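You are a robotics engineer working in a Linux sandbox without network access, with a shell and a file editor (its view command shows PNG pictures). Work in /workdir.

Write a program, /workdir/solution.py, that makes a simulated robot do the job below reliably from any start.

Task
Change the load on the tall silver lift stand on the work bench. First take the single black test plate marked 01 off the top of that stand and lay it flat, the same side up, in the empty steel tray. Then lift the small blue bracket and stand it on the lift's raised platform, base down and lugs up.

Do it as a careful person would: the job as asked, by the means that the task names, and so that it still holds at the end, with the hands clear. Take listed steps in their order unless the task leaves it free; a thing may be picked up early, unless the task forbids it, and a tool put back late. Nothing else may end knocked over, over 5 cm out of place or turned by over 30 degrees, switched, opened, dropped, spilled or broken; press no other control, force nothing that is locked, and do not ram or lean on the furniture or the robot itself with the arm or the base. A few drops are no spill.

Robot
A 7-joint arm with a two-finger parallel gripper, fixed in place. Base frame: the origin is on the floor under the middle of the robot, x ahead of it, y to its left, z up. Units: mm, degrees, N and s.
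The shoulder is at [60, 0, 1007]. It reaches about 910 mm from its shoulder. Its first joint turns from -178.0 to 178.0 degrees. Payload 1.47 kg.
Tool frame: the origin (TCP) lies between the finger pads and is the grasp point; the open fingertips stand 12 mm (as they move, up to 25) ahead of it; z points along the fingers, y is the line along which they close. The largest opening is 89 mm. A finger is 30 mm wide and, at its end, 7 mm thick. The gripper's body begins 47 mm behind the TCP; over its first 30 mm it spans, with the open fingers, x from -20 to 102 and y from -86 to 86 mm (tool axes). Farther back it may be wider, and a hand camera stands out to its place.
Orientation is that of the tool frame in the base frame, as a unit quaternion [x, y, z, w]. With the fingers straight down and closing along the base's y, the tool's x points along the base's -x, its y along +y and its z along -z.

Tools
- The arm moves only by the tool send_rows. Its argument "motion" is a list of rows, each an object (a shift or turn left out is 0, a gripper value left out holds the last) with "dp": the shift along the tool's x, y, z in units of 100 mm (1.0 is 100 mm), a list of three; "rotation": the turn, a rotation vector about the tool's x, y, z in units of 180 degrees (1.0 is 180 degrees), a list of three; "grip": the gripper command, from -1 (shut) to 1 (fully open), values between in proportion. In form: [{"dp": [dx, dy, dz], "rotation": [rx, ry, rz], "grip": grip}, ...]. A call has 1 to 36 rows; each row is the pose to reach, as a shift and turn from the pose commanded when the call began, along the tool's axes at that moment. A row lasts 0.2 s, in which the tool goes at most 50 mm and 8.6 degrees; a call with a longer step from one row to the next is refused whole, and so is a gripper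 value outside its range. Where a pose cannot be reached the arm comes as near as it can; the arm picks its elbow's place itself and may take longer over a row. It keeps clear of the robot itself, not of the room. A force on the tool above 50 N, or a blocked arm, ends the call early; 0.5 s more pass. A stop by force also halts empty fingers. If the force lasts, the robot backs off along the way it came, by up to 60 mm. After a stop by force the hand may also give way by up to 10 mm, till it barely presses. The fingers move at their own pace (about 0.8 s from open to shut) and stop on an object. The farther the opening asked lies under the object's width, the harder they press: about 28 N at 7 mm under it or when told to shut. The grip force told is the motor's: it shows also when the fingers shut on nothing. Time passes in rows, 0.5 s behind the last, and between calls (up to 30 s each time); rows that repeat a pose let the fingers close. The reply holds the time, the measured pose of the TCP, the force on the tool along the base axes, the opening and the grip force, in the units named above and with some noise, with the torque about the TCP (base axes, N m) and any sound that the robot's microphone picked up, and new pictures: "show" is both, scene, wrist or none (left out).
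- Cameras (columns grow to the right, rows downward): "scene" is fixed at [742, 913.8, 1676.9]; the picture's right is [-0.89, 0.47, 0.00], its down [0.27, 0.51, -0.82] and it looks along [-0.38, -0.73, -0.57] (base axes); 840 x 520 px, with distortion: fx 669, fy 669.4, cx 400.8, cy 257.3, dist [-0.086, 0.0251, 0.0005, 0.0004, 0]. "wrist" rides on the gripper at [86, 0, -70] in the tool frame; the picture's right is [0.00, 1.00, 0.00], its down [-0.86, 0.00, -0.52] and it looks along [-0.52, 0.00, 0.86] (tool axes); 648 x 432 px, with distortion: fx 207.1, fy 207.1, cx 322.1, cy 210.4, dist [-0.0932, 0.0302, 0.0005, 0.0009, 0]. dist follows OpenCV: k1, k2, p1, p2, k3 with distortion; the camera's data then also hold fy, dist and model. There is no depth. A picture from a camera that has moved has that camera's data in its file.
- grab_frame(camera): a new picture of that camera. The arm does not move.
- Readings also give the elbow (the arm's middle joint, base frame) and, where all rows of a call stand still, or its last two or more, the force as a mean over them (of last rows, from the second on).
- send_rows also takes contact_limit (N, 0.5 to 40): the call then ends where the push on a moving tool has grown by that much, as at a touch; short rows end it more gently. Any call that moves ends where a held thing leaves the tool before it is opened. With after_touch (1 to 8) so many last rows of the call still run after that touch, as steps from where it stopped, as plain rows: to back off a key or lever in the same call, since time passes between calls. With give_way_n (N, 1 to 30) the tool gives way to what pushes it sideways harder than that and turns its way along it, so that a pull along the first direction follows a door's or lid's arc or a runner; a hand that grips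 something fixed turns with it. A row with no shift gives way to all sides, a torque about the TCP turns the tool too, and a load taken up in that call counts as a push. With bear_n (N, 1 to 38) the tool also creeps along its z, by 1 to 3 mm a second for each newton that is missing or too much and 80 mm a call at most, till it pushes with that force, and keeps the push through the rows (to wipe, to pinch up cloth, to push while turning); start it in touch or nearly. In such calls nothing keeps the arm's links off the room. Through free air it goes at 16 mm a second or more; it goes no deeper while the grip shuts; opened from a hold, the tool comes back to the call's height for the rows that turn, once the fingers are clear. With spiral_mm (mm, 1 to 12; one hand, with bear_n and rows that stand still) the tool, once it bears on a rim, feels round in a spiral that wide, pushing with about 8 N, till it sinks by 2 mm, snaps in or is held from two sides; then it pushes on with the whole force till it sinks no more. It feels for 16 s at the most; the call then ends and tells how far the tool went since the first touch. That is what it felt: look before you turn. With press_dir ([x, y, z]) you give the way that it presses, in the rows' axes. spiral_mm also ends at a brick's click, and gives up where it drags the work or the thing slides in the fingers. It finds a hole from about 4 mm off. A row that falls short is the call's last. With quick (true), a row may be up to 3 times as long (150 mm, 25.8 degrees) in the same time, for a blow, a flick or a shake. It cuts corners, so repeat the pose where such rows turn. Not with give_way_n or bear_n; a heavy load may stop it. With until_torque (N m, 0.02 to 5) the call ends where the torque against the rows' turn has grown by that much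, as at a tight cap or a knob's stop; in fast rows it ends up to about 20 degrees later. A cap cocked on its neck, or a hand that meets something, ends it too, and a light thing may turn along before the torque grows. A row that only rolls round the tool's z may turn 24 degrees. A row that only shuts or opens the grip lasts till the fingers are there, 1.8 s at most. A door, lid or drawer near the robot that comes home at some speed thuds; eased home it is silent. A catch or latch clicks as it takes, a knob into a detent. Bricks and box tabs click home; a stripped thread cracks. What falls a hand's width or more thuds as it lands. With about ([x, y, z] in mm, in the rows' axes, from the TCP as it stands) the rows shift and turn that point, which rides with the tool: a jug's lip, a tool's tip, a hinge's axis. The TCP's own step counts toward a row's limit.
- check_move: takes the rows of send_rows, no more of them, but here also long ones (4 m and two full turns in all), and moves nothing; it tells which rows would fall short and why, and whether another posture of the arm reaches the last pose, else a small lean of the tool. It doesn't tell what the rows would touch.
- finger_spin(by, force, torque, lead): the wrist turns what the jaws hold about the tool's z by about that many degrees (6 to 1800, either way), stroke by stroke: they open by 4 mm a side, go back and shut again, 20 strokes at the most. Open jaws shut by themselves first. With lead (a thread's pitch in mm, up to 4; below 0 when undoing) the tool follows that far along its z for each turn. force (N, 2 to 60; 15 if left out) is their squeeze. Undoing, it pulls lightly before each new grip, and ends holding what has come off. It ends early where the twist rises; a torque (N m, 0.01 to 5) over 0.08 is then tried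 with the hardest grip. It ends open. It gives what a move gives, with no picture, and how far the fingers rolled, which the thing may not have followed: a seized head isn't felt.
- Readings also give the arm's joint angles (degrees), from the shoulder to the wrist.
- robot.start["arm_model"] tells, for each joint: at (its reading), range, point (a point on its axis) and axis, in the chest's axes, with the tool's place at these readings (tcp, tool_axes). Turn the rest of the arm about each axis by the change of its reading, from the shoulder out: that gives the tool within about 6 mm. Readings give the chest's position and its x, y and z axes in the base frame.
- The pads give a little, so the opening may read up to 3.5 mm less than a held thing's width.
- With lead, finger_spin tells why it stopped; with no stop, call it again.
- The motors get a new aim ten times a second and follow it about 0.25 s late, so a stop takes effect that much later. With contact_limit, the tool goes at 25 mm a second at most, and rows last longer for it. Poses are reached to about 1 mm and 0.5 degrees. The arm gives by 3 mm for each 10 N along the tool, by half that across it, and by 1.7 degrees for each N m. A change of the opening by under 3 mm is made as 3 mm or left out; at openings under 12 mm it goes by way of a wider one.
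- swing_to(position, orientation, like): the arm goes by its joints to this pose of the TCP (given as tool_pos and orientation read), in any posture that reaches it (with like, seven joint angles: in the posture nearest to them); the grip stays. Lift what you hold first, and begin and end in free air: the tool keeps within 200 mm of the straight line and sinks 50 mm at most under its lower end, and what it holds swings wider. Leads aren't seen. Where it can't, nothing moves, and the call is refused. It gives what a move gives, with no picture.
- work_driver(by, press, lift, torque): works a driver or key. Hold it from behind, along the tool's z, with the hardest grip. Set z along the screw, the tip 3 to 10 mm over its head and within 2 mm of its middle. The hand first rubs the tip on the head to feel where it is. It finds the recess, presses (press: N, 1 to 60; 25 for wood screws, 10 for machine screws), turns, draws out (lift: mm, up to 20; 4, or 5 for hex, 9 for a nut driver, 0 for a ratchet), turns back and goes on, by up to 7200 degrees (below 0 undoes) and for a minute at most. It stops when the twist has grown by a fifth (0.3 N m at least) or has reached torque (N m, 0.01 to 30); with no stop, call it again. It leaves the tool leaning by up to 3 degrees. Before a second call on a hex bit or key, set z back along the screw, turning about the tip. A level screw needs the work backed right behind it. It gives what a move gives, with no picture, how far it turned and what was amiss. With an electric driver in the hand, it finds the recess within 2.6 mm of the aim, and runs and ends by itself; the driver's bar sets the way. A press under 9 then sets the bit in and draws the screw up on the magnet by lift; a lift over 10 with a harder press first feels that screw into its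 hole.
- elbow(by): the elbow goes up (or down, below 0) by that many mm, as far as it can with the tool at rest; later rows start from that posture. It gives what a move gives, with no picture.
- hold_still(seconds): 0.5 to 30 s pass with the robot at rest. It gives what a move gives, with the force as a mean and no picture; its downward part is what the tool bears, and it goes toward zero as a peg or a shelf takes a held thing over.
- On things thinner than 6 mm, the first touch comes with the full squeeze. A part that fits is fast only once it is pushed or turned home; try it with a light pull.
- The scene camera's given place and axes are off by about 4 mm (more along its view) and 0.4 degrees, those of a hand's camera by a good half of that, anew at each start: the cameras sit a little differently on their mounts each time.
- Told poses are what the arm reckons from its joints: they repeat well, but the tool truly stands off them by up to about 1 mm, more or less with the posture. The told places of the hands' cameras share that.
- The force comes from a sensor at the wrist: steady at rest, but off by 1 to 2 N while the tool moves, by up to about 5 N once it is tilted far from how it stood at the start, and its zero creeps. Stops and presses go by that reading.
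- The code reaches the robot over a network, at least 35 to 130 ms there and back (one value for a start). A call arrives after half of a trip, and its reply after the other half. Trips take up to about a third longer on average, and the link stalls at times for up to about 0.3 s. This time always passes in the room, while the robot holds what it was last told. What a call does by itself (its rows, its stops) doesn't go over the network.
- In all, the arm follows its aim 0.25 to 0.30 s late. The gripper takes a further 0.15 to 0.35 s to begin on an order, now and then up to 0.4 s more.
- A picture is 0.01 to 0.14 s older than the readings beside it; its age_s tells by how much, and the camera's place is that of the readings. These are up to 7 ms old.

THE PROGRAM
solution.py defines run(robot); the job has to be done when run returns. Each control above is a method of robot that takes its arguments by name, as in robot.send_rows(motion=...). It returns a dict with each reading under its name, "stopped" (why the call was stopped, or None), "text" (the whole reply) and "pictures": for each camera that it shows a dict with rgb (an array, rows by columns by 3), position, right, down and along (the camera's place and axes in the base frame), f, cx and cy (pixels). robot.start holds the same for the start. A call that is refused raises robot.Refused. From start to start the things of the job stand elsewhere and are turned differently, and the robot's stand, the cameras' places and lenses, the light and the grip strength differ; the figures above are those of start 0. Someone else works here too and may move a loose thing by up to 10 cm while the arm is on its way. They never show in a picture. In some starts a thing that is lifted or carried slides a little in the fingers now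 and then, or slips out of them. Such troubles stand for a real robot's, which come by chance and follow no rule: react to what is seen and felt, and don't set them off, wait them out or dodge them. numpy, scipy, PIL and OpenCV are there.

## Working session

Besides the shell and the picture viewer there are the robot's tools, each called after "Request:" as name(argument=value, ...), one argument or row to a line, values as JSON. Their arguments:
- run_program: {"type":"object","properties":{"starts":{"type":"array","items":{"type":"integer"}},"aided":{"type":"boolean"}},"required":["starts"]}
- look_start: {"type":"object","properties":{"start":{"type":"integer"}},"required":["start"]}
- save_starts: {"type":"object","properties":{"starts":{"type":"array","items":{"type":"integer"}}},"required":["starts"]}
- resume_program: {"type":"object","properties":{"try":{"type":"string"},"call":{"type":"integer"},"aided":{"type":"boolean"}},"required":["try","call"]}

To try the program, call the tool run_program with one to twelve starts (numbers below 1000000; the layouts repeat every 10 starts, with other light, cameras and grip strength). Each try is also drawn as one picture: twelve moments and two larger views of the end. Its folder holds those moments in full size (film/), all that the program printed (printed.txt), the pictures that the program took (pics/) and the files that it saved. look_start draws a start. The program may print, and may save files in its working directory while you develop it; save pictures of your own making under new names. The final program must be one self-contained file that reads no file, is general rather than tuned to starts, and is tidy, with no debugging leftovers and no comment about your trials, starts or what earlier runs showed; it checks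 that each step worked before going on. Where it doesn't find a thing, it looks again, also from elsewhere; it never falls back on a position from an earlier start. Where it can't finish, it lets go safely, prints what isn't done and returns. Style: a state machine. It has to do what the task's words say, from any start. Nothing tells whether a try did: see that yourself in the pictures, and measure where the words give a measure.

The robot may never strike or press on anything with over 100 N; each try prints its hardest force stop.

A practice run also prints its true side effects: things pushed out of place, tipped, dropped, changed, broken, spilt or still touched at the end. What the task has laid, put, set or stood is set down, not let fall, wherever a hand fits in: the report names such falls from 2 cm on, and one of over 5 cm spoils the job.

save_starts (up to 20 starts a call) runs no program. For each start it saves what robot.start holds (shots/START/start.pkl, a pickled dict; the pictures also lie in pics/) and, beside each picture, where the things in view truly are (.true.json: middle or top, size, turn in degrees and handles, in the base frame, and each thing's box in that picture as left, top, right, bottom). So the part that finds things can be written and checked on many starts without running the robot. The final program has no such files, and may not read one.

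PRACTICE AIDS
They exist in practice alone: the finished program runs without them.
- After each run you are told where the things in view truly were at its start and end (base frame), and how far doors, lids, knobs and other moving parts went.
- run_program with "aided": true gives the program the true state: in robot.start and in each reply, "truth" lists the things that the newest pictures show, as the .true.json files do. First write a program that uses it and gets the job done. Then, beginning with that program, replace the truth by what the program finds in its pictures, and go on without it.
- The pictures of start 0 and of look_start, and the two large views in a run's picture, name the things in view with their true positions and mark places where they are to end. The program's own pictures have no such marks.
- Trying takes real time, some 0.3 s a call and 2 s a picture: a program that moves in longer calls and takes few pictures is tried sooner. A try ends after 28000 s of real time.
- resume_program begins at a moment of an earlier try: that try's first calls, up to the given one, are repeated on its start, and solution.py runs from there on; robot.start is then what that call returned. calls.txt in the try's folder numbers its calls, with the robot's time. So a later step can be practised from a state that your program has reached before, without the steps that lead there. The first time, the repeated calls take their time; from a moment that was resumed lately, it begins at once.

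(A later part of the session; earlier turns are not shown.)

```bash
cd /workdir; cat dev/p5_job.py
```

```text
# ---------------------------------------------------------------- the job

class State(Enum):
    SURVEY = auto()        # find the lift, with the plate on it, and the tray
    SEARCH = auto()        # look over the bench for the load
    INSPECT = auto()       # look at it closely
    PICK = auto()
    SLIDE = auto()         # the plate lies too near the tray's rim to be gripped
    CARRY = auto()         # bring it over its place, or over a place for a new grip
    FIND_TRAY = auto()     # the tray is not under the held plate
    FIND_LIFT = auto()     # the lift's platform is not to be seen past the held bracket
    LOWER = auto()         # set it down by feel and let go
    CHECK = auto()         # see that it lies where it belongs
    REVIEW = auto()        # see that both loads are still in place
    GIVE_UP = auto()
    DONE = auto()


class Job:
    TRIES = {State.SURVEY: 8, State.SEARCH: 10, State.INSPECT: 120, State.PICK: 50, State.SLIDE: 10,
             State.CARRY: 50, State.FIND_TRAY: 10, State.FIND_LIFT: 10, State.REVIEW: 4}
    # Pairs of places high over the bench: azimuth from straight toward the work, and radius.
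    LOOKOUTS = [[(-14, 360), (14, 360)], [(-30, 400), (0, 310)], [(28, 400), (-4, 420)], [(-55, 400), (-22, 330)]]

    def __init__(self, robot):
        self.rig = Rig(robot)
        self.room = self.rig.room
        self.plate, self.bracket = Plate(), Bracket()
        self.to_do = [self.plate, self.bracket]
        self.work = None           # the picking or putting that is under way
        self.misses = 0            # setbacks with the load in this grip
        self.looks = []            # places of the camera from which the load was sought since it was last held
        self.seat_stayed = False   # a second search found the tray, or the platform, in the same place
        self.reviewed = False
        self.tries = dict.fromkeys(State, 0)
        self.trouble = None

        views = [self.rig.view(picture) for picture in robot.start['pictures'].values()]
        for view in views:
            self.room.note(view)
        self.room.face_bench()
        self.room.forget()
        self.bracket.leads = self.bracket.sightings(views, self.room)[:1]

    @property
    def load(self):
        return self.to_do[0]

    def run(self):
        state = State.SURVEY
        while state is not State.DONE:
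            self.tries[state] += 1
            if self.tries[state] > self.TRIES.get(state, np.inf):
                state = State.GIVE_UP
            try:
                state = getattr(self, state.name.lower())()
            except Setback as setback:
                self.trouble = setback
                print(f'{state.name}: {setback}')
                state = self.after_setback(state, setback)

    def after_setback(self, state, setback):
        rig, work, self.work = self.rig, self.work, None
        if isinstance(setback, Dropped):
            pose, rig.held = rig.held_pose, None
            self.load.leads = [self.room.lift[:3, 3]] * self.room.at_lift(pose) + [np.r_[pose[:2, 3], BENCH_Z]]
            return State.INSPECT
        if state not in (State.PICK, State.SLIDE, State.CARRY, State.FIND_LIFT, State.LOWER, State.CHECK):
            return state
        if work is not None:
            self.room.mishaps.append(work.tool)
        if rig.held:
            self.misses += 1
            return State.CARRY
        self.load.leads = [self.load.pose[:3, 3]]
        if not isinstance(setback, Blocked):
            return State.INSPECT
        in_tray = self.load is self.plate and self.room.tray_margin(self.plate.pose[None, :3, 3])[0] > 0
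        return State.SLIDE if in_tray and state is State.PICK else State.SEARCH

    # ------------------------------------------------------------ looking

    def overview(self, attempt):
        """Views of the whole bench from high up; other ones at each attempt."""
        rig, room, views = self.rig, self.room, []
        now = heading(rig.pose[:3, 3] - room.shoulder) - room.facing
        tilts = (15, 25, 5) if rig.held else (40, 30, 50)
        for azimuth, radius in sorted(self.LOOKOUTS[attempt % len(self.LOOKOUTS)], key=lambda at: abs(at[0] - now)):
            place = shift(*room.shoulder[:2] + polar(radius, room.facing + azimuth), BENCH_Z + 470)
            if rig.visit([place @ leaning(room.facing + azimuth / 2, tilt) for tilt in tilts], [0, 2, 2]) is not None:
                if not rig.held:
                    rig.set_opening(FULL_OPENING)
                views.append(rig.look())
        if not views:
            raise Setback('no place to look from can be reached')
        return views

    def close_views(self, spot):
        """Two views of a spot from near by, from different directions; other ones each time."""
        rig, views = self.rig, []
        outward = heading(spot - self.room.shoulder)
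        poses, costs = [], []
        for azimuth, tilt, away in itertools.product(range(-90, 91, 30), (0, 15, 35, 50, 65, 80), (210, 300)):
            camera = leaning(outward + azimuth, tilt) @ rig.camera
            camera[:3, 3] = spot - away * camera[:3, 2]
            tried = sum(np.linalg.norm(camera[:3, 3] - place) < 60 for place in self.looks)
            poses.append(camera @ np.linalg.inv(rig.camera))
            costs.append(abs(azimuth) / 120 + abs(tilt - 31) / 40 + (away - 210) / 60 + tried)
        directions = (np.array(poses) @ rig.camera)[:, :3, 2]
        for _ in range(2):
            chosen = rig.visit(poses, costs)
            if chosen is None:
                raise Setback('no place to look from can be reached')
            rig.set_opening(FULL_OPENING)
            views.append(rig.look())
            self.looks.append(views[-1].origin)
            costs = costs + 10 * (directions @ directions[chosen] > np.cos(np.radians(25)))
        return views

    def spot_tray(self, views, middle, reach):
        rim = shift(*middle[:2], BENCH_Z + TRAY_RIM)
        pose = find_rectangle(TRAY_SHAPE, TRAY_SIZE, views, 'yellow', SLIDING, [rim], reach)
        if pose is not None:
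            self.room.tray = pose
        return pose is not None

    def refit_tray(self, views, support=0.78):
        """Follows the tray in new views; False if it is not to be seen in them."""
        fit = fit_outline(TRAY_SHAPE, self.room.tray, views, 'yellow', SLIDING, 12)
        if not fit.good(support, 0.15):
            return self.spot_tray(views, self.room.tray[:3, 3], 260)
        self.room.tray = fit.pose
        return True

    def refit_platform(self, view):
        """Measures the lift's platform again; False if the view does not show it in its raised place."""
        fit = fit_outline(PLATFORM_SHAPE, self.room.lift, [view], 'colour', LEVEL)
        pose = fit.pose
        if not fit.good(0.7, 0.5):
            if fit.good(0.85, 0.3) and close(pose, self.room.lift, 6, 3):
                return True        # it is partly hidden, but what shows of it is in place
            pose = find_rectangle(PLATFORM_SHAPE, (PLATFORM_SIZE,) * 2, [view], 'colour', LEVEL, [self.room.lift], 130)
        if pose is not None:
            self.room.set_lift(pose)
        return pose is not None

    def refit_load(self, freedom):
        """Measures the load again in a new view, and tells how far it was off."""
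        load = self.load
        fit = fit_outline(load.shape, load.pose, [self.rig.look()], load.cue, freedom, 12)
        if not fit.good(0.65):
            raise Setback(f'{load.name} is not where it was')
        error, load.pose = distance(load.pose, fit.pose)[0], fit.pose
        if load is self.plate and not load.handled:
            self.room.set_lift(load.pose @ shift(z=-PLATE_THICK / 2))
        return error

    # ------------------------------------------------------------ states

    def survey(self):
        room, plate = self.room, self.plate
        views = self.overview(self.tries[State.SURVEY] - 1)
        top = shift(*room.shoulder[:2] + polar(620, room.facing), BENCH_Z + PLATFORM_HEIGHT + PLATE_THICK)
        planes = [shift(z=offset) @ top for offset in (-10, 0, 10)]
        pose = find_rectangle(plate.shape, plate.size, views, plate.cue, LEVEL, planes, 340)
        if pose is not None:
            plate.pose = pose
            room.set_lift(pose @ shift(z=-PLATE_THICK / 2))
        if not self.spot_tray(views, room.middle, 500):
            self.spot_tray([self.rig.look_from_outside()], room.middle, 500)
        if plate.pose is None or room.tray is None:
            raise Setback('the test plate or the tray is not to be seen')
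        self.bracket.leads = self.bracket.leads or self.bracket.sightings(views, room)[:1]
        return State.PICK

    def search(self):
        load = self.load
        self.room.forget()
        views = self.overview(self.tries[State.SEARCH] - 1)
        self.refit_tray(views)
        for spot in load.sightings(views, self.room) + load.sightings([self.rig.look_from_outside()], self.room):
            if len(load.leads) < 3 and all(np.linalg.norm(spot - other) > 70 for other in load.leads):
                load.leads.append(spot)
        if load.handled:
            load.leads.insert(1, self.room.lift[:3, 3])
        return State.INSPECT

    def inspect(self):
        load = self.load
        if load is self.plate and not load.handled:
            return State.SURVEY
        if not load.leads:
            return State.SEARCH
        spot = load.leads.pop(0)
        views = self.close_views(spot)
        if self.room.tray_margin(spot[None])[0] > -80:
            self.refit_tray(views)
        pose = load.recognise(views, spot, self.room)
        if pose is None:
            raise Setback(f'{load.name} is not there')
        load.pose = pose
        if np.linalg.norm(pose[:2, 3] - spot[:2]) > 45:
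            load.leads.insert(0, pose[:3, 3])
            return State.INSPECT
        if not load.is_placed(self.room):
            return State.PICK
        # What has fallen into its place is set down anew, if the fingers can get at it.
        load.reseatings += not load.set_down
        return self.next_load() if load.set_down or load.reseatings > 4 else State.PICK

    def pick(self):
        rig, room, load = self.rig, self.room, self.load
        work = self.work = plan_pick(rig, load)
        grip = work.grip
        gate, hover = room.approach(work.tool, work.back)
        at_lift = room.at_lift(work.tool)
        rig.travel(gate if at_lift else hover, gate, work.joints, then=[hover, work.tool])
        rig.set_opening(grip.opening)
        if at_lift:
            self.refit_load(SLIDING)
            rig.way_out = [gate]
        for _ in range(3):
            rig.reach(room.approach(load.pose @ grip.tool, work.back)[1], 25.0)
            if self.refit_load(LEVEL if at_lift and load is self.plate else SLIDING) < 4:
                break

        tool = load.pose @ grip.tool
        gate, hover = room.approach(tool, work.back)
        rig.reach(hover, 10.0)
        rig.way_out = [hover, gate] if at_lift else [hover]
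        if not rig.feel(between(hover, tool, [0.4])[0], 4.0):
            rig.feel(tool, 2.0)
        if not close(rig.pose, tool, 2.5, 2):
            raise Setback(f'the fingers met something on their way to {load.name}')

        load.handled, load.set_down, self.reviewed = True, False, False
        rig.set_opening(grip.width - rig.SQUEEZE)
        if abs(rig.opening - grip.width + 0.5) > 3.5:
            rig.set_opening(grip.opening)
            raise Setback(f'the fingers did not close on {load.name}')
        rig.held, rig.grip = load, replace(grip, tool=np.linalg.inv(load.pose) @ rig.pose)
        self.misses, self.looks, self.seat_stayed = 0, [], False
        if load.is_placed(room):
            self.work = replace(work, tool=rig.pose, goal=load.pose, final=True)
            rig.glide(shift(z=28) @ rig.pose, 6.0)
            return State.LOWER
        rig.glide(hover, 8.0)
        if not at_lift:
            rig.look()
            if distance(grip.tool, rig.grip.tool)[0] > 15:     # it has slid to the fingertips: grip it anew
                self.work = replace(work, tool=touchdown(load, load.pose, rig.grip), goal=load.pose)
                return State.LOWER
        rig.way_out.pop(0)
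        rig.leave()
        return State.CARRY

    def slide(self):
        """Presses the plate flat with the fingertips and draws it toward the middle of the tray."""
        rig, plate = self.rig, self.plate
        work = self.work = plan_slide(rig, plate)
        way = (self.room.tray - plate.pose)[:3, 3] * (1, 1, 0)
        way *= 25 / max(np.linalg.norm(way), 25)
        gate, hover = self.room.approach(work.tool)
        rig.travel(hover, gate, work.joints, then=[work.tool, shift(*way) @ work.tool])
        rig.set_opening(0)
        rig.way_out = [hover]
        if not rig.feel(shift(z=BENCH_Z - plate.pose[2, 3]) @ work.tool, 3.0):
            raise Setback(f'the fingertips did not come down on {plate.name}')
        rig.way_out = [shift(*way) @ hover]
        rig.draw(way)
        plate.leads, self.work = [plate.pose[:3, 3] + way], None
        return State.INSPECT

    def carry(self):
        rig, room, load = self.rig, self.room, self.load
        work = self.work = plan_place(rig, load, aside=self.misses > 2)
        gate, hover = room.approach(work.tool)
        at_lift = room.at_lift(work.tool)
        rig.travel(gate if at_lift else hover, gate, work.joints, then=[hover, work.tool])
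        if not at_lift:
            rig.way_out = [hover]
            rig.feel(shift(z=30) @ work.tool, 5.0)

        view, goal = rig.look(), work.goal
        if work.final:
            in_seat = np.linalg.inv(load.seat(room)) @ goal
            seen = self.refit_platform(view) if at_lift else self.refit_tray([view], 0.6 if self.seat_stayed else 0.78)
            if not (seen or self.seat_stayed):
                return State.FIND_LIFT if at_lift else State.FIND_TRAY
            goal, self.seat_stayed = load.seat(room) @ in_seat, False
        tool = touchdown(load, goal, rig.grip)
        if not close(tool, work.tool, 15, 12):
            return State.CARRY

        self.work = replace(work, tool=tool, goal=goal)
        gate, hover = room.approach(tool)
        rig.way_out = [gate] if at_lift else [hover]
        rig.reach(hover if at_lift else shift(z=30) @ tool, 20.0)
        rig.way_out = [hover, gate] if at_lift else [hover]
        return State.LOWER

    def find_tray(self):
        before = self.room.tray
        self.rig.leave()
        if not (self.refit_tray([self.rig.look()]) or self.refit_tray([self.rig.look_from_outside()])
                or self.spot_tray(self.overview(self.tries[State.FIND_TRAY] - 1), before[:3, 3], 450)):
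            raise Setback('the tray is not to be seen')
        self.seat_stayed = distance(before, self.room.tray)[0] < 12
        return State.CARRY

    def find_lift(self):
        """Steps aside or back, so that the camera looks past the load onto the platform."""
        rig, gate, before = self.rig, self.rig.pose, self.room.lift
        for way in ((0, 110, 0), (0, -110, 0), (-80, 0, 0)):
            pose = shift(*before[:3, :3] @ way) @ gate
            if rig.straight_path([pose]) is not None:
                rig.glide(pose)
                if self.refit_platform(rig.look()):
                    self.seat_stayed = distance(before, self.room.lift)[0] < 12
                    return State.CARRY
        raise Setback("the lift's platform is not to be seen in its raised place")

    def lower(self):
        rig, load, work = self.rig, self.load, self.work
        if not (rig.feel(shift(z=9) @ work.tool, 3.0) or rig.feel(shift(z=-8) @ work.tool, 1.0)):
            raise Setback(f'nothing bears {load.name} there')
        if work.final and rig.pose[2, 3] - work.tool[2, 3] > 12:
            raise Setback(f'{load.name} met something on its way down')
        load.pose, load.set_down, load.leads = work.goal, work.final, [work.goal[:3, 3]]
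        rig.held = self.work = None
        rig.set_opening(rig.grip.opening)
        return State.CHECK if work.final else State.INSPECT

    def check(self):
        rig, load, views = self.rig, self.load, []
        while rig.way_out:
            rig.glide(rig.way_out.pop(0), 15.0 if views else 8.0)
            views.append(rig.look())
        fit = fit_outline(load.shape, load.pose, views, load.cue, LEVEL if len(views) > 1 else SLIDING, 12)
        if not fit.good():
            raise Setback(f'{load.name} does not lie as it was put')
        load.pose = fit.pose
        if load is self.plate and not (shows_mark(views[0], load.pose) and self.refit_tray(views)):
            raise Setback('the plate is not seen face up in the tray')
        if not load.is_placed(self.room):
            raise Setback(f'{load.name} is not where it belongs')
        return self.next_load()

    def next_load(self):
        self.to_do.pop(0)
        if self.to_do:
            return State.INSPECT
        return State.DONE if self.reviewed else State.REVIEW

    def review(self):
        views = self.overview(self.tries[State.REVIEW] - 1)
        self.refit_tray(views)
        self.reviewed = True
        for load in (self.plate, self.bracket):
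            fit = fit_outline(load.shape, load.pose, views, load.cue, SLIDING, 3)
            if not (fit.good() and close(fit.pose, load.pose, 10, 15) and load.is_placed(self.room)):
                self.to_do.append(load)
                load.leads = [load.pose[:3, 3]]
        return State.INSPECT if self.to_do else State.DONE

    def give_up(self):
        """Puts down what is held, on the bare bench if it can, and backs away."""
        rig = self.rig
        try:
            rig.leave()
            if rig.held:
                self.put_aside()
            rig.rise()
        except Setback as setback:
            print(f'GIVE_UP: {setback}')
        for load in self.to_do:
            print(f'Not done: {load.task}. Last trouble: {self.trouble}')
        return State.DONE

    def put_aside(self):
        rig = self.rig
        for spot in self.room.free_spots(rig.pose[:3, 3]):
            over = shift(*spot + (0, 0, 110) - rig.pose[:3, 3]) @ rig.pose
            if rig.straight_path([over]) is not None:
                rig.glide(over)
                break
        if not self.room.over_bench(rig.held_pose):
            raise Setback(f'there is no safe place to let go of {rig.held.name}')
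        for _ in range(10):
            if rig.feel(shift(z=-60) @ rig.pose, 2.0):
                rig.held = None
                return rig.set_opening(rig.grip.opening)
        raise Setback(f'nothing bears {rig.held.name}')


def run(robot):
    Job(robot).run()
```

```bash
cd /workdir; cat dev/p2_vision.py
```

```text
# ---------------------------------------------------------------- vision

class View:
    """One picture, its colours scaled so that the bench is (1, 1, 1), with its camera."""

    def __init__(self, picture, offset=(0, 0, 0)):
        self.axes = np.array([picture['right'], picture['down'], picture['along']], float)
        self.origin = np.array(picture['position'], float) + np.array(offset) @ self.axes
        self.focus = np.array([picture['f'], picture.get('fy', picture['f'])], float)
        self.centre = np.array([picture['cx'], picture['cy']], float)
        self.lens = np.array(picture.get('dist', np.zeros(5)), float)

        rgb = cv2.GaussianBlur(np.asarray(picture['rgb'], np.float32), (0, 0), 0.6)
        red, green, blue = cv2.split(rgb)
        level = (red + green) / 2
        wood = (level > 80) & (blue < 0.65 * level) & (blue > 0.35 * level) & (abs(green - 1.08 * red) < 0.17 * level)
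        self.colour = rgb / (np.median(rgb[wood], axis=0) if wood.any() else np.float32([155, 165, 80]))
        red, green, blue = cv2.split(self.colour)
        self.light = (red + green) / 2
        self.yellow = (self.light - 0.6 * blue) / 0.4          # bench 1, grey 0, blue below 0
        self.warmth = self.yellow + 2 * self.light             # lowest for what is dark blue
        self.bench = (self.yellow > 0.55 * self.light + 0.03) & (abs(green - red) < 0.13 * self.light + 0.02)
        self.blue = self.yellow < -0.35 * self.light - 0.15
        self.visible = np.ones(self.light.shape, bool)

    def within(self, frame):
        """The same view, for poses given in another frame."""
        other = copy.copy(self)
        other.axes, other.origin = self.axes @ frame[:3, :3], (self.origin - frame[:3, 3]) @ frame[:3, :3]
        return other

    def local(self, points):
        return (points - self.origin) @ self.axes.T

    def project(self, points):
        local = self.local(points)
        x, y = np.moveaxis(np.clip(local[..., :2] / np.maximum(local[..., 2:], 1.0), -3, 3), -1, 0)
        k1, k2, p1, p2, k3 = self.lens
        r2 = x * x + y * y
        gain = 1 + r2 * (k1 + r2 * (k2 + r2 * k3))
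        bent = np.stack([x * gain + 2 * p1 * x * y + p2 * (r2 + 2 * x * x),
                         y * gain + 2 * p2 * x * y + p1 * (r2 + 2 * y * y)], -1)
        return bent * self.focus + self.centre

    def locate(self, patch, z):
        """The place on the level z that the middle of a patch of the picture shows, and the patch's area there."""
        pixel = np.argwhere(patch).mean(0)[::-1]
        flat = cv2.undistortPoints(((pixel - self.centre) / self.focus)[None, None], np.eye(3), self.lens)[0, 0]
        ray = np.append(flat, 1) @ self.axes
        depth = (z - self.origin[2]) / min(ray[2], -1e-6)
        return self.origin + depth * ray, patch.sum() * (depth / self.focus[0]) ** 2 / np.linalg.norm(ray)

    def sample(self, image, pixels):
        """An image's values at a 2-D array of pixel positions; 0 outside of the picture."""
        return cv2.remap(image.astype(np.float32, copy=False), pixels.astype(np.float32), None, cv2.INTER_LINEAR)

    def rim(self, points, spacing):
        """Points round the outline of a convex part, about spacing pixels apart, and the way it runs there."""
        local = self.local(points)
        flat = local[:, :2] / np.maximum(local[:, 2:], 1.0)
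        order = cv2.convexHull(flat.astype(np.float32), returnPoints=False)[:, 0]
        along, ways = [], []
        for a, b in zip(order, np.roll(order, -1)):
            count = int(np.clip(np.linalg.norm(flat[b] - flat[a]) * self.focus[0] / spacing + 0.5, 1, 80))
            way = points[b] - points[a]
            along.append(points[a] + np.outer((np.arange(count) + 0.5) / count, way))
            ways.append(np.tile(way / max(np.linalg.norm(way), 1e-6), (count, 1)))
        return np.vstack(along), np.vstack(ways)

    def silhouette(self, shape, pose, grow=0):
        mask = np.zeros(self.light.shape, np.uint8)
        for part in shape:
            pixels = self.project(self.rim(apply(pose, part), 1.5)[0])
            cv2.fillPoly(mask, [np.round(pixels * 8).astype(np.int32)], 1, shift=3)
        return cv2.dilate(mask, np.ones((2 * grow + 1,) * 2, np.uint8)) > 0

    def hide(self, shape, pose, grow):
        self.visible &= ~self.silhouette(shape, pose, grow)

    def outline(self, shape, pose):
        """Points on a shape's outline, in its own frame, with their pixels and outward normals."""
        rims = [self.rim(apply(pose, part), 3.0) for part in shape]
        polygons = [self.project(points).astype(np.float32) for points, _ in rims]
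        found = []
        for index, (points, ways) in enumerate(rims):
            pixels = self.project(points)
            runs = self.project(points + 0.2 * ways) - pixels
            normals = np.c_[runs[:, 1], -runs[:, 0]] / np.maximum(np.linalg.norm(runs, axis=1), 1e-9)[:, None]
            outer = np.array([all(cv2.pointPolygonTest(polygon, tuple(pixel), False) < 0
                                  for other, polygon in enumerate(polygons) if other != index)
                              for pixel in pixels + normals])
            found.append(np.c_[apply(np.linalg.inv(pose), points), pixels, normals][outer if outer.any() else [0]])
        return np.split(np.vstack(found), [3, 5], axis=1)

    def edges(self, pixels, normals, reach, cue):
        """Offset and strength of the best edge along each normal; strength -1 where the place is hidden."""
        steps = np.arange(-reach - 0.5, reach + 0.75, 0.5)
        lines = pixels[:, None] + steps[:, None] * normals[:, None]
        along = normals[:, None, ::-1] * (1, -1)
        values = np.mean([self.sample(getattr(self, cue), lines + k * along) for k in (-2, 0, 2)], axis=0)
        rise = values[:, 2:] - values[:, :-2]
        if cue == 'colour':
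            rise = np.linalg.norm(rise, axis=-1) / np.sqrt(3)
        free = self.sample(self.visible, lines) > 0.99
        rise = np.where(free[:, 2:] & free[:, :-2], rise, 0)
        steps = steps[1:-1]
        peak = (rise[:, 1:-1] >= rise[:, :-2]) & (rise[:, 1:-1] > rise[:, 2:])
        merit = np.sqrt(np.maximum(rise[:, 1:-1], 0)) * peak * np.exp(-(steps[1:-1] / reach) ** 2)
        best, rows = merit.argmax(1) + 1, np.arange(len(rise))
        before, top, after = (rise[rows, best + k] for k in (-1, 0, 1))
        offsets = steps[best] + 0.25 * (after - before) / np.maximum(2 * top - before - after, 1e-6)
        strength = np.where(merit.max(1) > 0, top, 0)
        return np.clip(offsets, -reach, reach), np.where(free[:, len(steps) // 2 + 1], strength, -1)


def level_grid(middle, reach, cell, z):
    """Points of a square grid on a level; rows run along y, columns along x."""
    steps = np.arange(-reach, reach + cell / 2, cell)
    x, y = np.meshgrid(middle[0] + steps, middle[1] + steps)
    return np.dstack([x, y, np.full_like(x, z)])


# How far a fit may shift along and turn about the axes of its frame.
SLIDING = np.array([50, 50, 0, 0, 0, 20.0])
LEVEL = np.array([50, 50, 30, 0, 0, 20.0])
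LOOSE = np.array([50, 50, 30, 20, 20, 20.0])
BETWEEN_PADS = np.array([3, 0, 3, 0, 3, 0.0])
FAINTEST_EDGE = {'light': 0.02, 'colour': 0.02, 'yellow': 0.08, 'warmth': 0.1}


@dataclass
class Fit:
    pose: np.ndarray
    support: float     # share of the visible outline that lies on an edge
    seen: float        # share of the outline that is visible, in the best view

    def good(self, support=0.7, seen=0.35):
        return self.support >= support and self.seen >= seen


def fit_outline(shape, pose, views, cue, freedom, reach=8.0):
    """Moves a shape until its outline lies on the edges in the views, looking up to reach pixels away."""
    free = np.flatnonzero(freedom)
    total = np.zeros(len(free))
    for span in np.maximum(reach * np.array([1, 1, 0.7, 0.7, 0.5, 0.35, 0.25, 0, 0]), 2.0):
        matrix, vector = np.diag(freedom[free] ** -2.0), -total * freedom[free] ** -2.0
        for view in views:
            points, pixels, normals = view.outline(shape, pose)
            offsets, strength = view.edges(pixels, normals, span, cue)
            weights = np.clip(strength / (4 * FAINTEST_EDGE[cue]), 0, 1) / (1 + (offsets / (0.35 * span)) ** 2)
            rates = np.column_stack([
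                ((view.project(apply(nudged(pose, 0.1 * np.eye(6)[k]), points)) - pixels) * normals).sum(1) / 0.1
                for k in free])
            matrix += rates.T @ (rates * weights[:, None])
            vector += rates.T @ (offsets * weights)
        change = np.zeros(6)
        change[free] = np.linalg.solve(matrix, vector)
        total += change[free]
        pose = nudged(pose, change)
    on_edge, seen = [], []
    for view in views:
        offsets, strength = view.edges(*view.outline(shape, pose)[1:], 3.0, cue)
        on_edge.extend(((abs(offsets) < 1.5) & (strength > FAINTEST_EDGE[cue]))[strength >= 0])
        seen.append(np.mean(strength >= 0))
    return Fit(pose, np.mean(on_edge or [0]), max(seen))


def mount_offset(picture, tool, opening):
    """How far the hand camera sits off its told place, judged by the fingertips in its picture, or None."""
    view = View(picture)
    view.hide(finger_pair(opening, 34, (9, 14), (-45, -19)) + finger_pair(opening, 34, (-4, 14), (-45, -30)), tool, 3)
    fit = Fit(tool, 0, 0)
    for reach in (10, 3):
        fit = fit_outline(finger_pair(opening, 29, (0.3, 7.8), (-40, -1.7)), fit.pose, [view], 'light',
                          np.array([3, 3, 3, 0, 0, 0.0]), reach)
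    return view.axes @ (tool - fit.pose)[:3, 3] if fit.good(0.75) else None


def rectangle_scores(view, size, cue, grid, yaws):
    """For each yaw and place, how well a rectangle with a plain top that is not bench matches the view."""
    cell = grid[0, 1, 0] - grid[0, 0, 0]
    pixels = view.project(grid)
    seen = cv2.erode(np.float32(view.sample(view.visible, pixels) > 0.99), np.ones((3, 3), np.uint8))
    image = cv2.GaussianBlur(view.sample(getattr(view, cue), pixels), (0, 0), 0.8)
    gx, gy = (np.atleast_3d(cv2.Sobel(image, -1, *order, scale=1 / 8)) for order in ((1, 0), (0, 1)))
    xx, yy, xy = (gx * gx).mean(2), (gy * gy).mean(2), (gx * gy).mean(2)
    edge = (xx + yy) / (xx + yy + FAINTEST_EDGE[cue] ** 2) * seen
    double_angle = (xx - yy + 2j * xy) / (xx + yy + 1e-9) * edge
    unfit = np.maximum(edge, view.sample(view.bench, pixels) * seen)

    half = np.array(size) / 2
    window = level_grid((0, 0), cell * np.ceil(np.hypot(*half) / cell + 2), cell, 0)
    scores = []
    for yaw in yaws:
        u, v = np.moveaxis(abs(window @ turn('z', yaw)[:3, :2]) - half, -1, 0)
        ends, sides = np.exp(-(u / cell) ** 2) * (v < 0), np.exp(-(v / cell) ** 2) * (u < 0)
        inside = np.float32((u < -3 * cell) & (v < -3 * cell))
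        across = np.float32((double_angle * np.exp(-2j * np.radians(yaw))).real)
        length = np.maximum(cv2.filter2D(seen, -1, ends + sides), 0.7 * (ends + sides).sum())
        area = np.maximum(cv2.filter2D(seen, -1, inside), 10)
        scores.append(cv2.filter2D(across, -1, ends - sides) / length - cv2.filter2D(unfit, -1, inside) / area)
    return np.array(scores)


def peaks(values, grid, least, spacing):
    """The cells of the few highest values over a grid that are above least and spacing apart."""
    values, cells = values.copy(), []
    while len(cells) < 3 and values.max() > least:
        cells.append(np.unravel_index(values.argmax(), values.shape))
        values[np.linalg.norm(grid - grid[cells[-1]], axis=-1) < spacing] = -np.inf
    return cells


def match_rectangles(views, size, cue, planes, reach):
    """The best matches in all views together, as (score, pose), for a rectangle in the x-y plane of some poses."""
    grid = level_grid((0, 0), reach, min(size) / 28, 0)
    yaws = range(0, 90 if size[0] == size[1] else 180, 5)
    matches = []
    for plane in planes:
        scores = np.mean([rectangle_scores(view.within(plane), size, cue, grid, yaws) for view in views], axis=0)
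        best, turned = scores.max(0), scores.argmax(0)
        matches += [(best[cell], plane @ shift(*grid[cell]) @ turn('z', yaws[turned[cell]]))
                    for cell in peaks(best, grid, 0.15, min(size) / 2)]
    return sorted(matches, key=lambda match: -match[0])[:9]


def find_rectangle(shape, size, views, cue, freedom, planes, reach):
    """The pose of a flat rectangular thing whose top lies about in one of the planes, or None."""
    top = np.vstack(shape)[:, 2].max()
    fits = [(score, fit_outline(shape, pose @ shift(z=-top), views, cue, freedom, 6.0))
            for score, pose in match_rectangles(views, size, cue, planes, reach)]
    found = [(score + fit.support, fit.pose) for score, fit in fits
             if fit.good(0.68, 0.5) and score + fit.support > 1.1]
    return max(found, key=lambda item: item[0])[1] if found else None


def dark_spots(views, middle, reach):
    """Places on the level of middle where a dark patch, about as large as the plate, lies among lighter things."""
    grid = level_grid(middle, reach, 5.0, middle[2])
    dark, seen = np.sum([[view.sample(image, view.project(grid))
                          for image in ((view.light < 0.5) & ~view.blue & view.visible, view.visible)]
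                         for view in views], axis=0)
    inner, outer = (cv2.blur(dark, (size, size)) / np.maximum(cv2.blur(seen, (size, size)), 0.5) for size in (11, 31))
    return [grid[cell] for cell in peaks(inner - outer, grid, 0.35, PLATE_SIZE)]


def shows_mark(view, pose):
    """Whether the face of the plate that is turned to the camera bears the white number in a corner."""
    side = np.sign((view.origin - pose[:3, 3]) @ pose[:3, 2])
    grid = level_grid((0, 0), 37, 0.5, side * PLATE_THICK / 2)
    pixels = view.project(apply(pose, grid))
    face = view.sample(view.light, pixels)
    ground = cv2.morphologyEx(cv2.GaussianBlur(face, (0, 0), 1.5), cv2.MORPH_OPEN, np.ones((25, 25), np.uint8))
    corners = (abs(grid[..., :2]).min(-1) > 20) & (abs(grid[..., :2]).max(-1) < 36)
    writing = (face - ground > 0.09) & corners & (view.sample(view.visible, pixels) > 0.99)
    return writing.sum() > 40


def blue_spots(view, z):
    """Places on a level where a patch of blue, about as large as the bracket, lies clear of other things."""
    count, labels, stats, _ = cv2.connectedComponentsWithStats(
        cv2.morphologyEx(np.uint8(view.blue & view.visible), cv2.MORPH_CLOSE, np.ones((3, 3), np.uint8)))
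    patches = [view.locate(labels == label, z) for label in range(1, count) if stats[label, cv2.CC_STAT_AREA] >= 25]
    return [spot for spot, area in patches if 500 < area < 4500 and view.local(spot)[2] < 1500]


def bracket_patches(views, pose):
    """For each view that shows it, the bracket's silhouette at a pose and the blue near it."""
    for view in views:
        body = view.silhouette(BRACKET_SHAPE, pose) & view.visible
        if body.sum() > 30:
            yield view, body, view.silhouette([block((-50, 50), (-30, 30), (-12, 50))], pose) & view.visible & view.blue


def blue_overlap(views, pose):
    """Intersection over union of the bracket's silhouette and the blue near it, as a mean over the views."""
    return np.mean([(body & blue).sum() / (body | blue).sum() for _, body, blue in bracket_patches(views, pose)] or 0)


def centred_on_blue(views, pose, z):
    """A pose shifted along the level z so that the bracket's silhouette and the blue near it have the same middle."""
    shifts = [view.locate(blue, z)[0] - view.locate(body, z)[0]
              for view, body, blue in bracket_patches(views, pose) if blue.any()]
    return shift(*np.mean(shifts or [np.zeros(3)], axis=0)) @ pose


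# The ways in which the bracket can lie: on its base, on its side, or on its lugs and one end.
BRACKET_LIES = [(np.eye(4), 180), (turn('x', 90), 360), (turn('y', 134.5), 360)]


def match_bracket(views, spot, z):
    """The lie of the bracket near a spot on the level z that explains the views best, as (overlap, pose)."""
    overlap, fits = functools.partial(blue_overlap, views), []
    for orientation, period in BRACKET_LIES:
        lies = [resting(BRACKET_SHAPE, turn('z', yaw) @ orientation, z) for yaw in range(0, period, 20)]
        guesses = [centred_on_blue(views, shift(*spot[:2]) @ lie, z + 17) for lie in lies]
        lying = max((fit_outline(BRACKET_SHAPE, guess, views, 'warmth', SLIDING).pose
                     for guess in sorted(guesses, key=overlap, reverse=True)[:period // 90]), key=overlap)
        propped = fit_outline(BRACKET_SHAPE, lying, views, 'warmth', LOOSE).pose
        fits += [(overlap(lying), lying), (overlap(propped) - 0.04, propped)]
    return max(fits, key=lambda item: item[0])
```

```bash
cd /workdir; cat dev/p3_models.py
```

```text
# ---------------------------------------------------------------- the arm and the room

class Arm:
    """Kinematics for many postures at once."""

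    def __init__(self, start):
        model = start['arm_model']
        chest, tool = shift(*start['chest position']), shift(*model['tcp'])
        chest[:3, :3], tool[:3, :3] = np.transpose(start['chest axes']), np.transpose(model['tool_axes'])
        self.tool = chest @ tool
        self.tool[:3, :3] = Rotation.from_matrix(self.tool[:3, :3]).as_matrix()
        self.points = apply(chest, np.array(model['point'], float))
        self.axes = np.array(model['axis']) @ chest[:3, :3].T
        self.axes /= np.linalg.norm(self.axes, axis=1, keepdims=True)
        self.zero = np.array(model['at'], float)
        self.low, self.high = np.array(model['range'], float).T
        self.low[3] = 35.0                                     # keeps the elbow from stretching out
        self.shoulder = self.points[1]

    def forward(self, joints):
        """The tool's poses, and a point on and the direction of each joint's axis."""
        frames = np.tile(np.eye(4), (len(joints), 1, 1))
        points, axes = [], []
        for point, axis, angles in zip(self.points, self.axes, np.radians(joints - self.zero).T):
            points.append(frames[:, :3, :3] @ point + frames[:, :3, 3])
            axes.append(frames[:, :3, :3] @ axis)
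            step = np.tile(np.eye(4), (len(joints), 1, 1))
            step[:, :3, :3] = Rotation.from_rotvec(np.outer(angles, axis)).as_matrix()
            step[:, :3, 3] = point - step[:, :3, :3] @ point
            frames = frames @ step
        return frames @ self.tool, np.stack(points, 1), np.stack(axes, 1)

    def strain(self, joints):
        """Cost of each joint's angle: high near its limits, and for an elbow or wrist turned aside."""
        margin = np.maximum(np.minimum(joints - self.low, self.high - joints), 0)
        return 2 * np.exp(-margin / 10) + (joints / 90) ** 2 * np.array([0, 0, 0.6, 0, 0.1, 0, 0])

    def solve(self, poses, joints, rounds):
        """Postures near the given ones that reach the poses, and whether each does so within the limits."""
        for left in range(rounds, -1, -1):
            tools, points, axes = self.forward(joints)
            twist = Rotation.from_matrix(poses[:, :3, :3] @ np.swapaxes(tools[:, :3, :3], 1, 2)).as_rotvec()
            error = np.c_[(poses - tools)[:, :3, 3] / 250, twist]
            if left == 0:
                break
            rates = np.concatenate([np.cross(axes, tools[:, None, :3, 3] - points) / 250, axes], 2)
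            ease = np.clip(self.strain(joints - 1) - self.strain(joints + 1), -0.05, 0.05) * (left > 3)
            wanted = error - (ease[:, None] @ rates)[:, 0]
            gains = np.linalg.solve(np.swapaxes(rates, 1, 2) @ rates + 1e-3 * np.eye(6), wanted[..., None])
            step = np.degrees(ease + (rates @ gains)[..., 0])
            joints = joints + step * 25 / np.maximum(abs(step).max(1, keepdims=True), 25)
            joints[:, ::2] = (joints[:, ::2] + 180) % 360 - 180
            joints[:, 1::2] = np.clip(joints[:, 1::2], self.low[1::2], self.high[1::2])
        inside = np.minimum(joints - self.low, self.high - joints).min(1) > 5
        return joints, inside & (abs(error).max(1) < 0.01)

    def seeds(self, poses):
        """Postures to start from, several for each pose: the elbow up and the wrist in different ways."""
        wrists = list(itertools.product((0, 90, 170, -90), (60, -60)))
        joints = np.array([[heading(pose[:3, 3] - 200 * pose[:3, 2] - self.shoulder), 0, 0, 110, *wrist, 0]
                           for pose in poses for wrist in wrists], float)
        left = np.swapaxes(self.forward(joints)[0][:, :3, :3], 1, 2) @ np.repeat(poses, len(wrists), 0)[:, :3, :3]
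        joints[:, 6] = np.degrees(np.arctan2(left[:, 1, 0] - left[:, 0, 1], left[:, 0, 0] + left[:, 1, 1]))
        return joints.reshape(len(poses), len(wrists), 7)

    def follow(self, poses, joints):
        """The postures on straight ways through poses, or None where the arm cannot follow them smoothly."""
        path = [joints]
        for start, end in zip(poses, poses[1:]):
            length, angle = distance(start, end)
            for pose in between(start, end, np.linspace(0, 1, int(max(length / 20, angle / 7)) + 2)):
                solved, reached = self.solve(pose[None], path[-1][None], 5)
                if not reached[0] or abs(solved[0] - path[-1]).max() > 60:
                    return None
                path.append(solved[0])

    def raised(self, joints):
        """A posture with the same wrist, but with the elbow up and the hand drawn in and high."""
        wrist = self.forward(joints[None])[1][0, 5]
        return np.r_[heading(wrist - self.shoulder), -25, 0, 90, joints[4:]]

    def spheres(self, joints):
        """Centres and radii of spheres that cover the arm from the hand's flange to the elbow."""
        tools, points, _ = self.forward(joints)
        elbow, wrist = points[:, 3:4], points[:, 5:6]
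        forearm = wrist + np.linspace(0, 1, 6)[:, None] * (elbow - wrist)
        flange = apply(tools, np.array([[0, 0, -150.0], [0, 0, -200], [0, 0, -247]]))
        return np.concatenate([flange, forearm], 1), np.array([52, 52, 55] + [65] * 6)


@functools.lru_cache(maxsize=None)
def hand_spheres(opening):
    """Points that fill the hand, and the room that each of them needs."""
    fingers = np.vstack([filled(part, 5) for part in finger_shape(opening)])
    rest = np.vstack([filled(part, 15) for part in hand_shape(opening)])
    return np.vstack([fingers, rest]), np.r_[np.zeros(len(fingers)), np.full(len(rest), 4.0)]


class Room:
    """What is known of the bench: the lift, the tray, and where other things lie."""
    CELL, REACH = 3.0, 900.0

    def __init__(self, shoulder):
        self.shoulder = shoulder
        self.facing = 0.0                              # the direction in which the work lies
        self.lift = self.tray = None
        self.mishaps = []                              # poses of the tool where picking or putting went wrong
        self.grid = level_grid(shoulder, self.REACH, self.CELL, BENCH_Z)
        self.seen = np.zeros(self.grid.shape[:2], bool)
        self.bare = np.zeros_like(self.seen)
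        self.heights = np.zeros(self.seen.shape)
        self.edge = 0.0                                # how far the bench's front edge lies before the lift

    @property
    def middle(self):
        """The middle of the part of the bench that the arm works on."""
        return np.r_[self.shoulder[:2] + polar(400, self.facing), BENCH_Z]

    def nearest_first(self, spots):
        """Those of some spots that lie in that part of the bench, from its middle outward."""
        return sorted((spot for spot in spots if np.linalg.norm(spot - self.middle) < 500),
                      key=lambda spot: np.linalg.norm(spot - self.middle))

    def set_lift(self, platform):
        """Takes a level pose on the platform's top, of which any side may face the robot."""
        self.facing, yaw = heading(platform[:3, 3] - self.shoulder), heading(platform[:3, 0])
        self.lift = shift(*platform[:3, 3]) @ turn('z', yaw + 90 * np.round((self.facing - yaw) / 90))

    def at_lift(self, pose):
        return self.lift is not None and bool(np.linalg.norm((pose - self.lift)[:3, 3]) < 90)

    def tray_margin(self, points):
        """How far points lie inside of the tray's outer edge."""
        return (np.array(TRAY_SIZE) / 2 - abs(apply(np.linalg.inv(self.tray), points)[..., :2])).min(-1)

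    def level_at(self, spot):
        """Height of the surface that a thing at this spot would lie on."""
        if self.at_lift(shift(*spot)):
            return self.lift[2, 3]
        return BENCH_Z + TRAY_FLOOR * (self.tray is not None and self.tray_margin(spot[None])[0] > 0)

    def forget(self):
        self.seen[:] = self.bare[:] = False

    def note(self, view):
        pixels = view.project(self.grid)
        visible = view.sample(view.visible, pixels) > 0.99
        self.seen |= visible
        self.bare |= visible & (view.sample(view.bench, pixels) > 0.99)

    def face_bench(self):
        """Takes the work to lie toward the near part of the bench."""
        offsets = (self.grid - self.shoulder)[..., :2]
        near = np.uint8(self.bare & (np.linalg.norm(offsets, axis=-1) < 600))
        self.facing = heading(offsets[cv2.morphologyEx(near, cv2.MORPH_OPEN, self.disc(70)) > 0].sum(0))

    def cells(self, points):
        index = np.round((points[..., :2] - self.grid[0, 0, :2]) / self.CELL).astype(int)
        return np.clip(index, 0, len(self.grid) - 1)

    def footprint(self, shape, pose, grow):
        mask = np.zeros(self.seen.shape, np.uint8)
        cv2.fillConvexPoly(mask, cv2.convexHull(np.int32(self.cells(apply(pose, np.vstack(shape))))), 1)
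        return cv2.dilate(mask, self.disc(2 * grow)) > 0

    def disc(self, diameter):
        return cv2.getStructuringElement(cv2.MORPH_ELLIPSE, (int(diameter / self.CELL) // 2 * 2 + 1,) * 2)

    def update(self, shape, pose, thin_things=True):
        """Makes the height map, without the thing in hand. Other things are taken to be the taller the wider."""
        self.bare |= self.footprint(shape, pose, 6) & (pose[2, 3] < BENCH_Z + 60)
        if self.tray is not None:
            self.bare |= self.footprint(TRAY_SHAPE, self.tray, 9)
        self.find_edge()
        things = np.uint8(self.seen & ~self.bare & (self.inland(self.grid) > 15))
        self.heights[:] = 0
        for width, height in ((6, 9 * thin_things), (24, 45), (100, 120)):
            self.heights[cv2.morphologyEx(things, cv2.MORPH_OPEN, self.disc(width)) > 0] = height
        if self.tray is not None:
            margin = self.tray_margin(self.grid)
            self.heights[margin > -4] = TRAY_RIM
            self.heights[margin > 6] = TRAY_FLOOR

    def find_edge(self):
        """Takes the front edge to be the line across the lift's front that best parts the bench from all else."""
        along, across = np.moveaxis(apply(np.linalg.inv(self.lift), self.grid)[..., :2], -1, 0)
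        counted = self.seen & (along < 0) & (abs(across) < 400)
        gains = np.bincount(np.int32(-along[counted]), np.where(self.bare[counted], 1, -1), 1)
        self.edge = np.cumsum(gains).argmax()

    def inland(self, points):
        """How far points lie behind the bench's front edge."""
        return (points - self.lift[:3, 3]) @ self.lift[:3, 0] + self.edge

    def over_bench(self, poses):
        return bool(np.all(self.inland(poses[..., :3, 3]) > 30))

    def mishaps_at(self, tool):
        return sum(np.linalg.norm((tool - other)[:3, 3]) < 25 and abs(tool[:3, 1] @ other[:3, 1]) > 0.9
                   for other in self.mishaps)

    def clearance(self, points, radii):
        """For each set of spheres, the least gap to the bench, the things on it and the lift."""
        column, row = np.moveaxis(self.cells(points), -1, 0)
        gaps = points[..., 2] - BENCH_Z - self.heights[row, column]
        if self.lift is not None:
            local = apply(np.linalg.inv(self.lift), points)
            near = abs(local[..., :2]).max(-1) < 220
            for low, high in LIFT_BOXES:
                outside = np.maximum(low - local[near], local[near] - high)
                gaps[near] = np.minimum(gaps[near], np.linalg.norm(np.maximum(outside, 0), axis=1)
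                                        + np.minimum(outside.max(1), 0))
        return (gaps - radii).min(-1)

    def free_spots(self, near):
        """A few well separated places on the bare bench, handy for the arm and not far from a given one."""
        room = cv2.distanceTransform(np.uint8(self.bare & (self.heights == 0)), cv2.DIST_L2, 5) * self.CELL
        radius = np.linalg.norm((self.grid - self.shoulder)[..., :2], axis=-1)
        merit = np.minimum(room, 110) - 0.25 * abs(radius - 440) - 0.1 * np.linalg.norm(self.grid - near, axis=-1)
        return [self.grid[cell] for cell in peaks(np.where(room < 62, -np.inf, merit), self.grid, -np.inf, 80)]

    def gate_over(self, pose):
        """A pose over a low one that is high enough to travel from, and out from under the lift."""
        gate = shift(z=max(0.0, TRAVEL_Z - pose[2, 3])) @ pose
        if self.lift is not None and pose[2, 3] < TRAVEL_Z - 20:
            away = (pose - self.lift)[:2, 3]
            gate[:2, 3] += away * max(0.0, 210 / np.linalg.norm(away) - 1)
        return gate

    def approach(self, tool, back=0.0):
        """The poses passed on the way to a grip: the gate, out in the open, and the hover over it or that far back."""
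        up = np.array([0, 0, 1.0]) - tool[2, 1] * tool[:3, 1]
        if self.at_lift(tool):
            hover = shift(*32 * up) @ tool
            return shift(*-125 * self.lift[:3, 0] + (0, 0, 10)) @ hover, hover
        hover = shift(*65 * up - back * np.cross(up, tool[:3, 1])) @ tool
        return self.gate_over(hover), hover


# ---------------------------------------------------------------- the two loads

@dataclass
class Grip:
    tool: np.ndarray       # the tool's pose in the load's frame
    width: float
    opening: float         # before and after the hold
    cost: float


def pad_points(tool, width):
    return apply(tool, filled(finger_shape(width)[0], 1.0))


def plate_grips():
    """Grips on two opposite edges; the farther the fingertips reach past the plate, the safer the hold."""
    grips = []
    for tilt, depth, off in itertools.product((*range(-60, 30, 15), *range(30, 66, 5)), (12, 6, -0.4), (0, -18, 18)):
        pad = pad_points(leaning(0, tilt), PLATE_SIZE)
        rise = -PLATE_THICK / 2 - depth - pad[:, 2].min()
        touching = abs(pad[:, 2] + rise) < PLATE_THICK / 2
        tool = shift(off - pad[touching, 0].mean(), 0, rise) @ leaning(0, tilt)
        cost = 0.2 / np.sqrt(touching.mean()) + 0.25 * (12 - depth) + abs(tilt) / 60 + abs(off) / 12
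        grips += [Grip(turn('x', flip) @ turn('z', yaw) @ tool, PLATE_SIZE, 85.8, cost)
                  for flip in (0, 180) for yaw in range(0, 360, 90)]
    return grips


def bracket_grips():
    """Grips that close on the faces of the lugs or, less gladly, on other parts of the bracket."""
    def faces(x, y, z):
        return (z < 24.5) & (abs(x) < 15) | (np.hypot(x, z - 24.5) < 13.5)

    def flanks(x, y, z):
        return (z < 23) & (abs(abs(y) - 10.5) < 3.5) & (not np.any((z < 10) & (abs(y) < 16)))

    def ends(x, y, z):
        return (abs(z - 4) < 4) & (abs(y) < 14)

    def crowns(x, y, z):
        return (abs(x) < 4) & (abs(abs(y) - 10.5) < 3.5)

    kinds = [(faces, shift(z=23), 28, 0), (flanks, shift(z=26) @ turn('z', 90), 32, 1.5),
             (ends, shift(z=4) @ turn('z', 90), 70, 3), (crowns, shift(z=19) @ turn('x', 90), 38, 3)]
    grips = []
    for (touching, aim, width, cost), tilt, depth in itertools.product(
            kinds, (*range(-170, 181, 10), 35, 45, 55), (14, 10, 5, 0)):
        tool = aim @ leaning(0, tilt) @ shift(z=depth - fingertip_z(width))
        share = touching(*pad_points(tool, width).T).mean()
        if share > 0.02:
            cost += 0.5 / np.sqrt(share) + abs(tilt) / 60 + (14 - depth) / 15
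            grips += [Grip(turn('z', yaw) @ tool, width, width + 16, cost) for yaw in (0, 180)]
    return grips


class Load:
    """What is known of a thing that is to be moved."""

    def __init__(self, grips):
        self.grips = grips
        self.pose = None
        self.leads = []            # places to look for it, the likeliest first
        self.handled = False       # the fingers have closed on it
        self.set_down = False      # it was last let go of where it belongs
        self.reseatings = 0        # how often it was found there without that


class Plate(Load):
    """Its origin is its middle, and its z axis comes out of the marked face."""
    name = 'the test plate'
    task = 'lay the test plate in the tray, the same side up'
    shape, size, cue = PLATE_SHAPE, (PLATE_SIZE, PLATE_SIZE), 'colour'

    def __init__(self):
        super().__init__(plate_grips())

    def sightings(self, views, room):
        planes = [shift(*room.middle + (0, 0, height)) for height in (6, 18)]
        flat = [pose[:3, 3] for score, pose in match_rectangles(views, self.size, self.cue, planes, 450) if score > 0.4]
        return flat + room.nearest_first(dark_spots(views, room.middle + (0, 0, 15), 450))

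    def locate(self, views, middle):
        """Looks for the plate near a place on a surface, first lying there and then leaning on something."""
        lying = [shift(*middle + (0, 0, height)) for height in (5, 12, 20)]
        pose = find_rectangle(self.shape, self.size, views, self.cue, LOOSE, lying, 170)
        if pose is not None or middle[2] > TRAVEL_Z:
            return pose
        leaning_planes = [shift(*spot[:2], middle[2] + 5 + polar(40, tilt)[1]) @ turn('z', azimuth) @ turn('y', tilt)
                          for spot in dark_spots(views, middle + (0, 0, 20), 170)
                          for tilt in (22, 45) for azimuth in range(0, 360, 45)]
        return find_rectangle(self.shape, self.size, views, self.cue, LOOSE, leaning_planes, 90)

    def recognise(self, views, spot, room):
        if room.at_lift(shift(*spot)) and fit_outline(PLATFORM_SHAPE, room.lift, views, 'colour', SLIDING, 3).good(0.8):
            return None            # the platform is bare
        pose = self.locate(views, np.r_[spot[:2], room.level_at(spot)])
        if pose is None:
            return None
        level = room.level_at(pose[:3, 3])
        flat = shift(*pose[:2, 3], level + PLATE_THICK / 2) @ turn('z', heading(pose[:3, 0]))
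        flat, free = (fit_outline(self.shape, guess, views, self.cue, freedom, 4)
                      for guess, freedom in ((flat, SLIDING), (pose, LOOSE)))
        pose = flat.pose if flat.support > free.support - (0.2 if room.at_lift(pose) else 0.04) else free.pose
        if not -5 < lowest(self.shape, pose) - level < 50:
            return None
        if any(shows_mark(view, pose) for view in views):
            return pose
        return pose @ turn('x', 180) if pose[2, 3] > level + 1 else None

    def seat(self, room):
        return room.tray

    def goals(self, room):
        return [(room.tray @ shift(x, 0, TRAY_FLOOR + PLATE_THICK / 2) @ turn('z', yaw), abs(x) / 60)
                for x in (0, -30, 30) for yaw in range(0, 360, 90)]

    def halfway_lies(self):
        """Ways to put it down for a new grip: face up, or else on an edge, leaning so as to settle face up."""
        return [[resting(self.shape, np.eye(4), 0)],
                [shift(x=35) @ resting(self.shape, turn('y', 76) @ turn('z', yaw), 0) for yaw in range(0, 360, 90)]]

    def is_placed(self, room):
        return (slope(self.pose) < 4 and room.tray_margin(apply(self.pose, self.shape[0])).min() > 0
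                and self.pose[2, 3] < BENCH_Z + TRAY_FLOOR + PLATE_THICK + 2)


class Bracket(Load):
    """Its origin is the middle of its base's underside; x runs along the base and z toward the lugs."""
    name = 'the blue bracket'
    task = "stand the blue bracket on the lift's platform"
    shape, cue = BRACKET_SHAPE, 'warmth'

    def __init__(self):
        super().__init__(bracket_grips())

    def sightings(self, views, room):
        return room.nearest_first([spot for view in views for spot in blue_spots(view, BENCH_Z + 17)])

    def recognise(self, views, spot, room):
        level = room.level_at(spot)
        spots = [min(found, key=lambda other: np.linalg.norm(other - spot))
                 for found in (blue_spots(view, level + 17) for view in views) if found]
        if not spots or np.linalg.norm(np.mean(spots, 0) - spot) > 250:
            return None
        spot = np.mean(spots, 0)
        overlap, pose = match_bracket(views, spot, room.level_at(spot))
        return pose if overlap > 0.58 else None

    def seat(self, room):
        return room.lift

    def goals(self, room):
        return [(room.lift @ turn('z', yaw), 0.0) for yaw in range(0, 360, 90)]

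    def halfway_lies(self):
        """Ways to put it down for a new grip: on its base, or so near to that that it settles there."""
        return [[np.eye(4)], [resting(self.shape, turn('y', tilt), 0) for tilt in (-50, -35, -20, 20, 35, 50)]]

    def is_placed(self, room):
        x, y, z = difference(room.lift, self.pose)[0]
        return slope(self.pose) < 8 and max(abs(x), abs(y)) < 18 and abs(z) < 6
```

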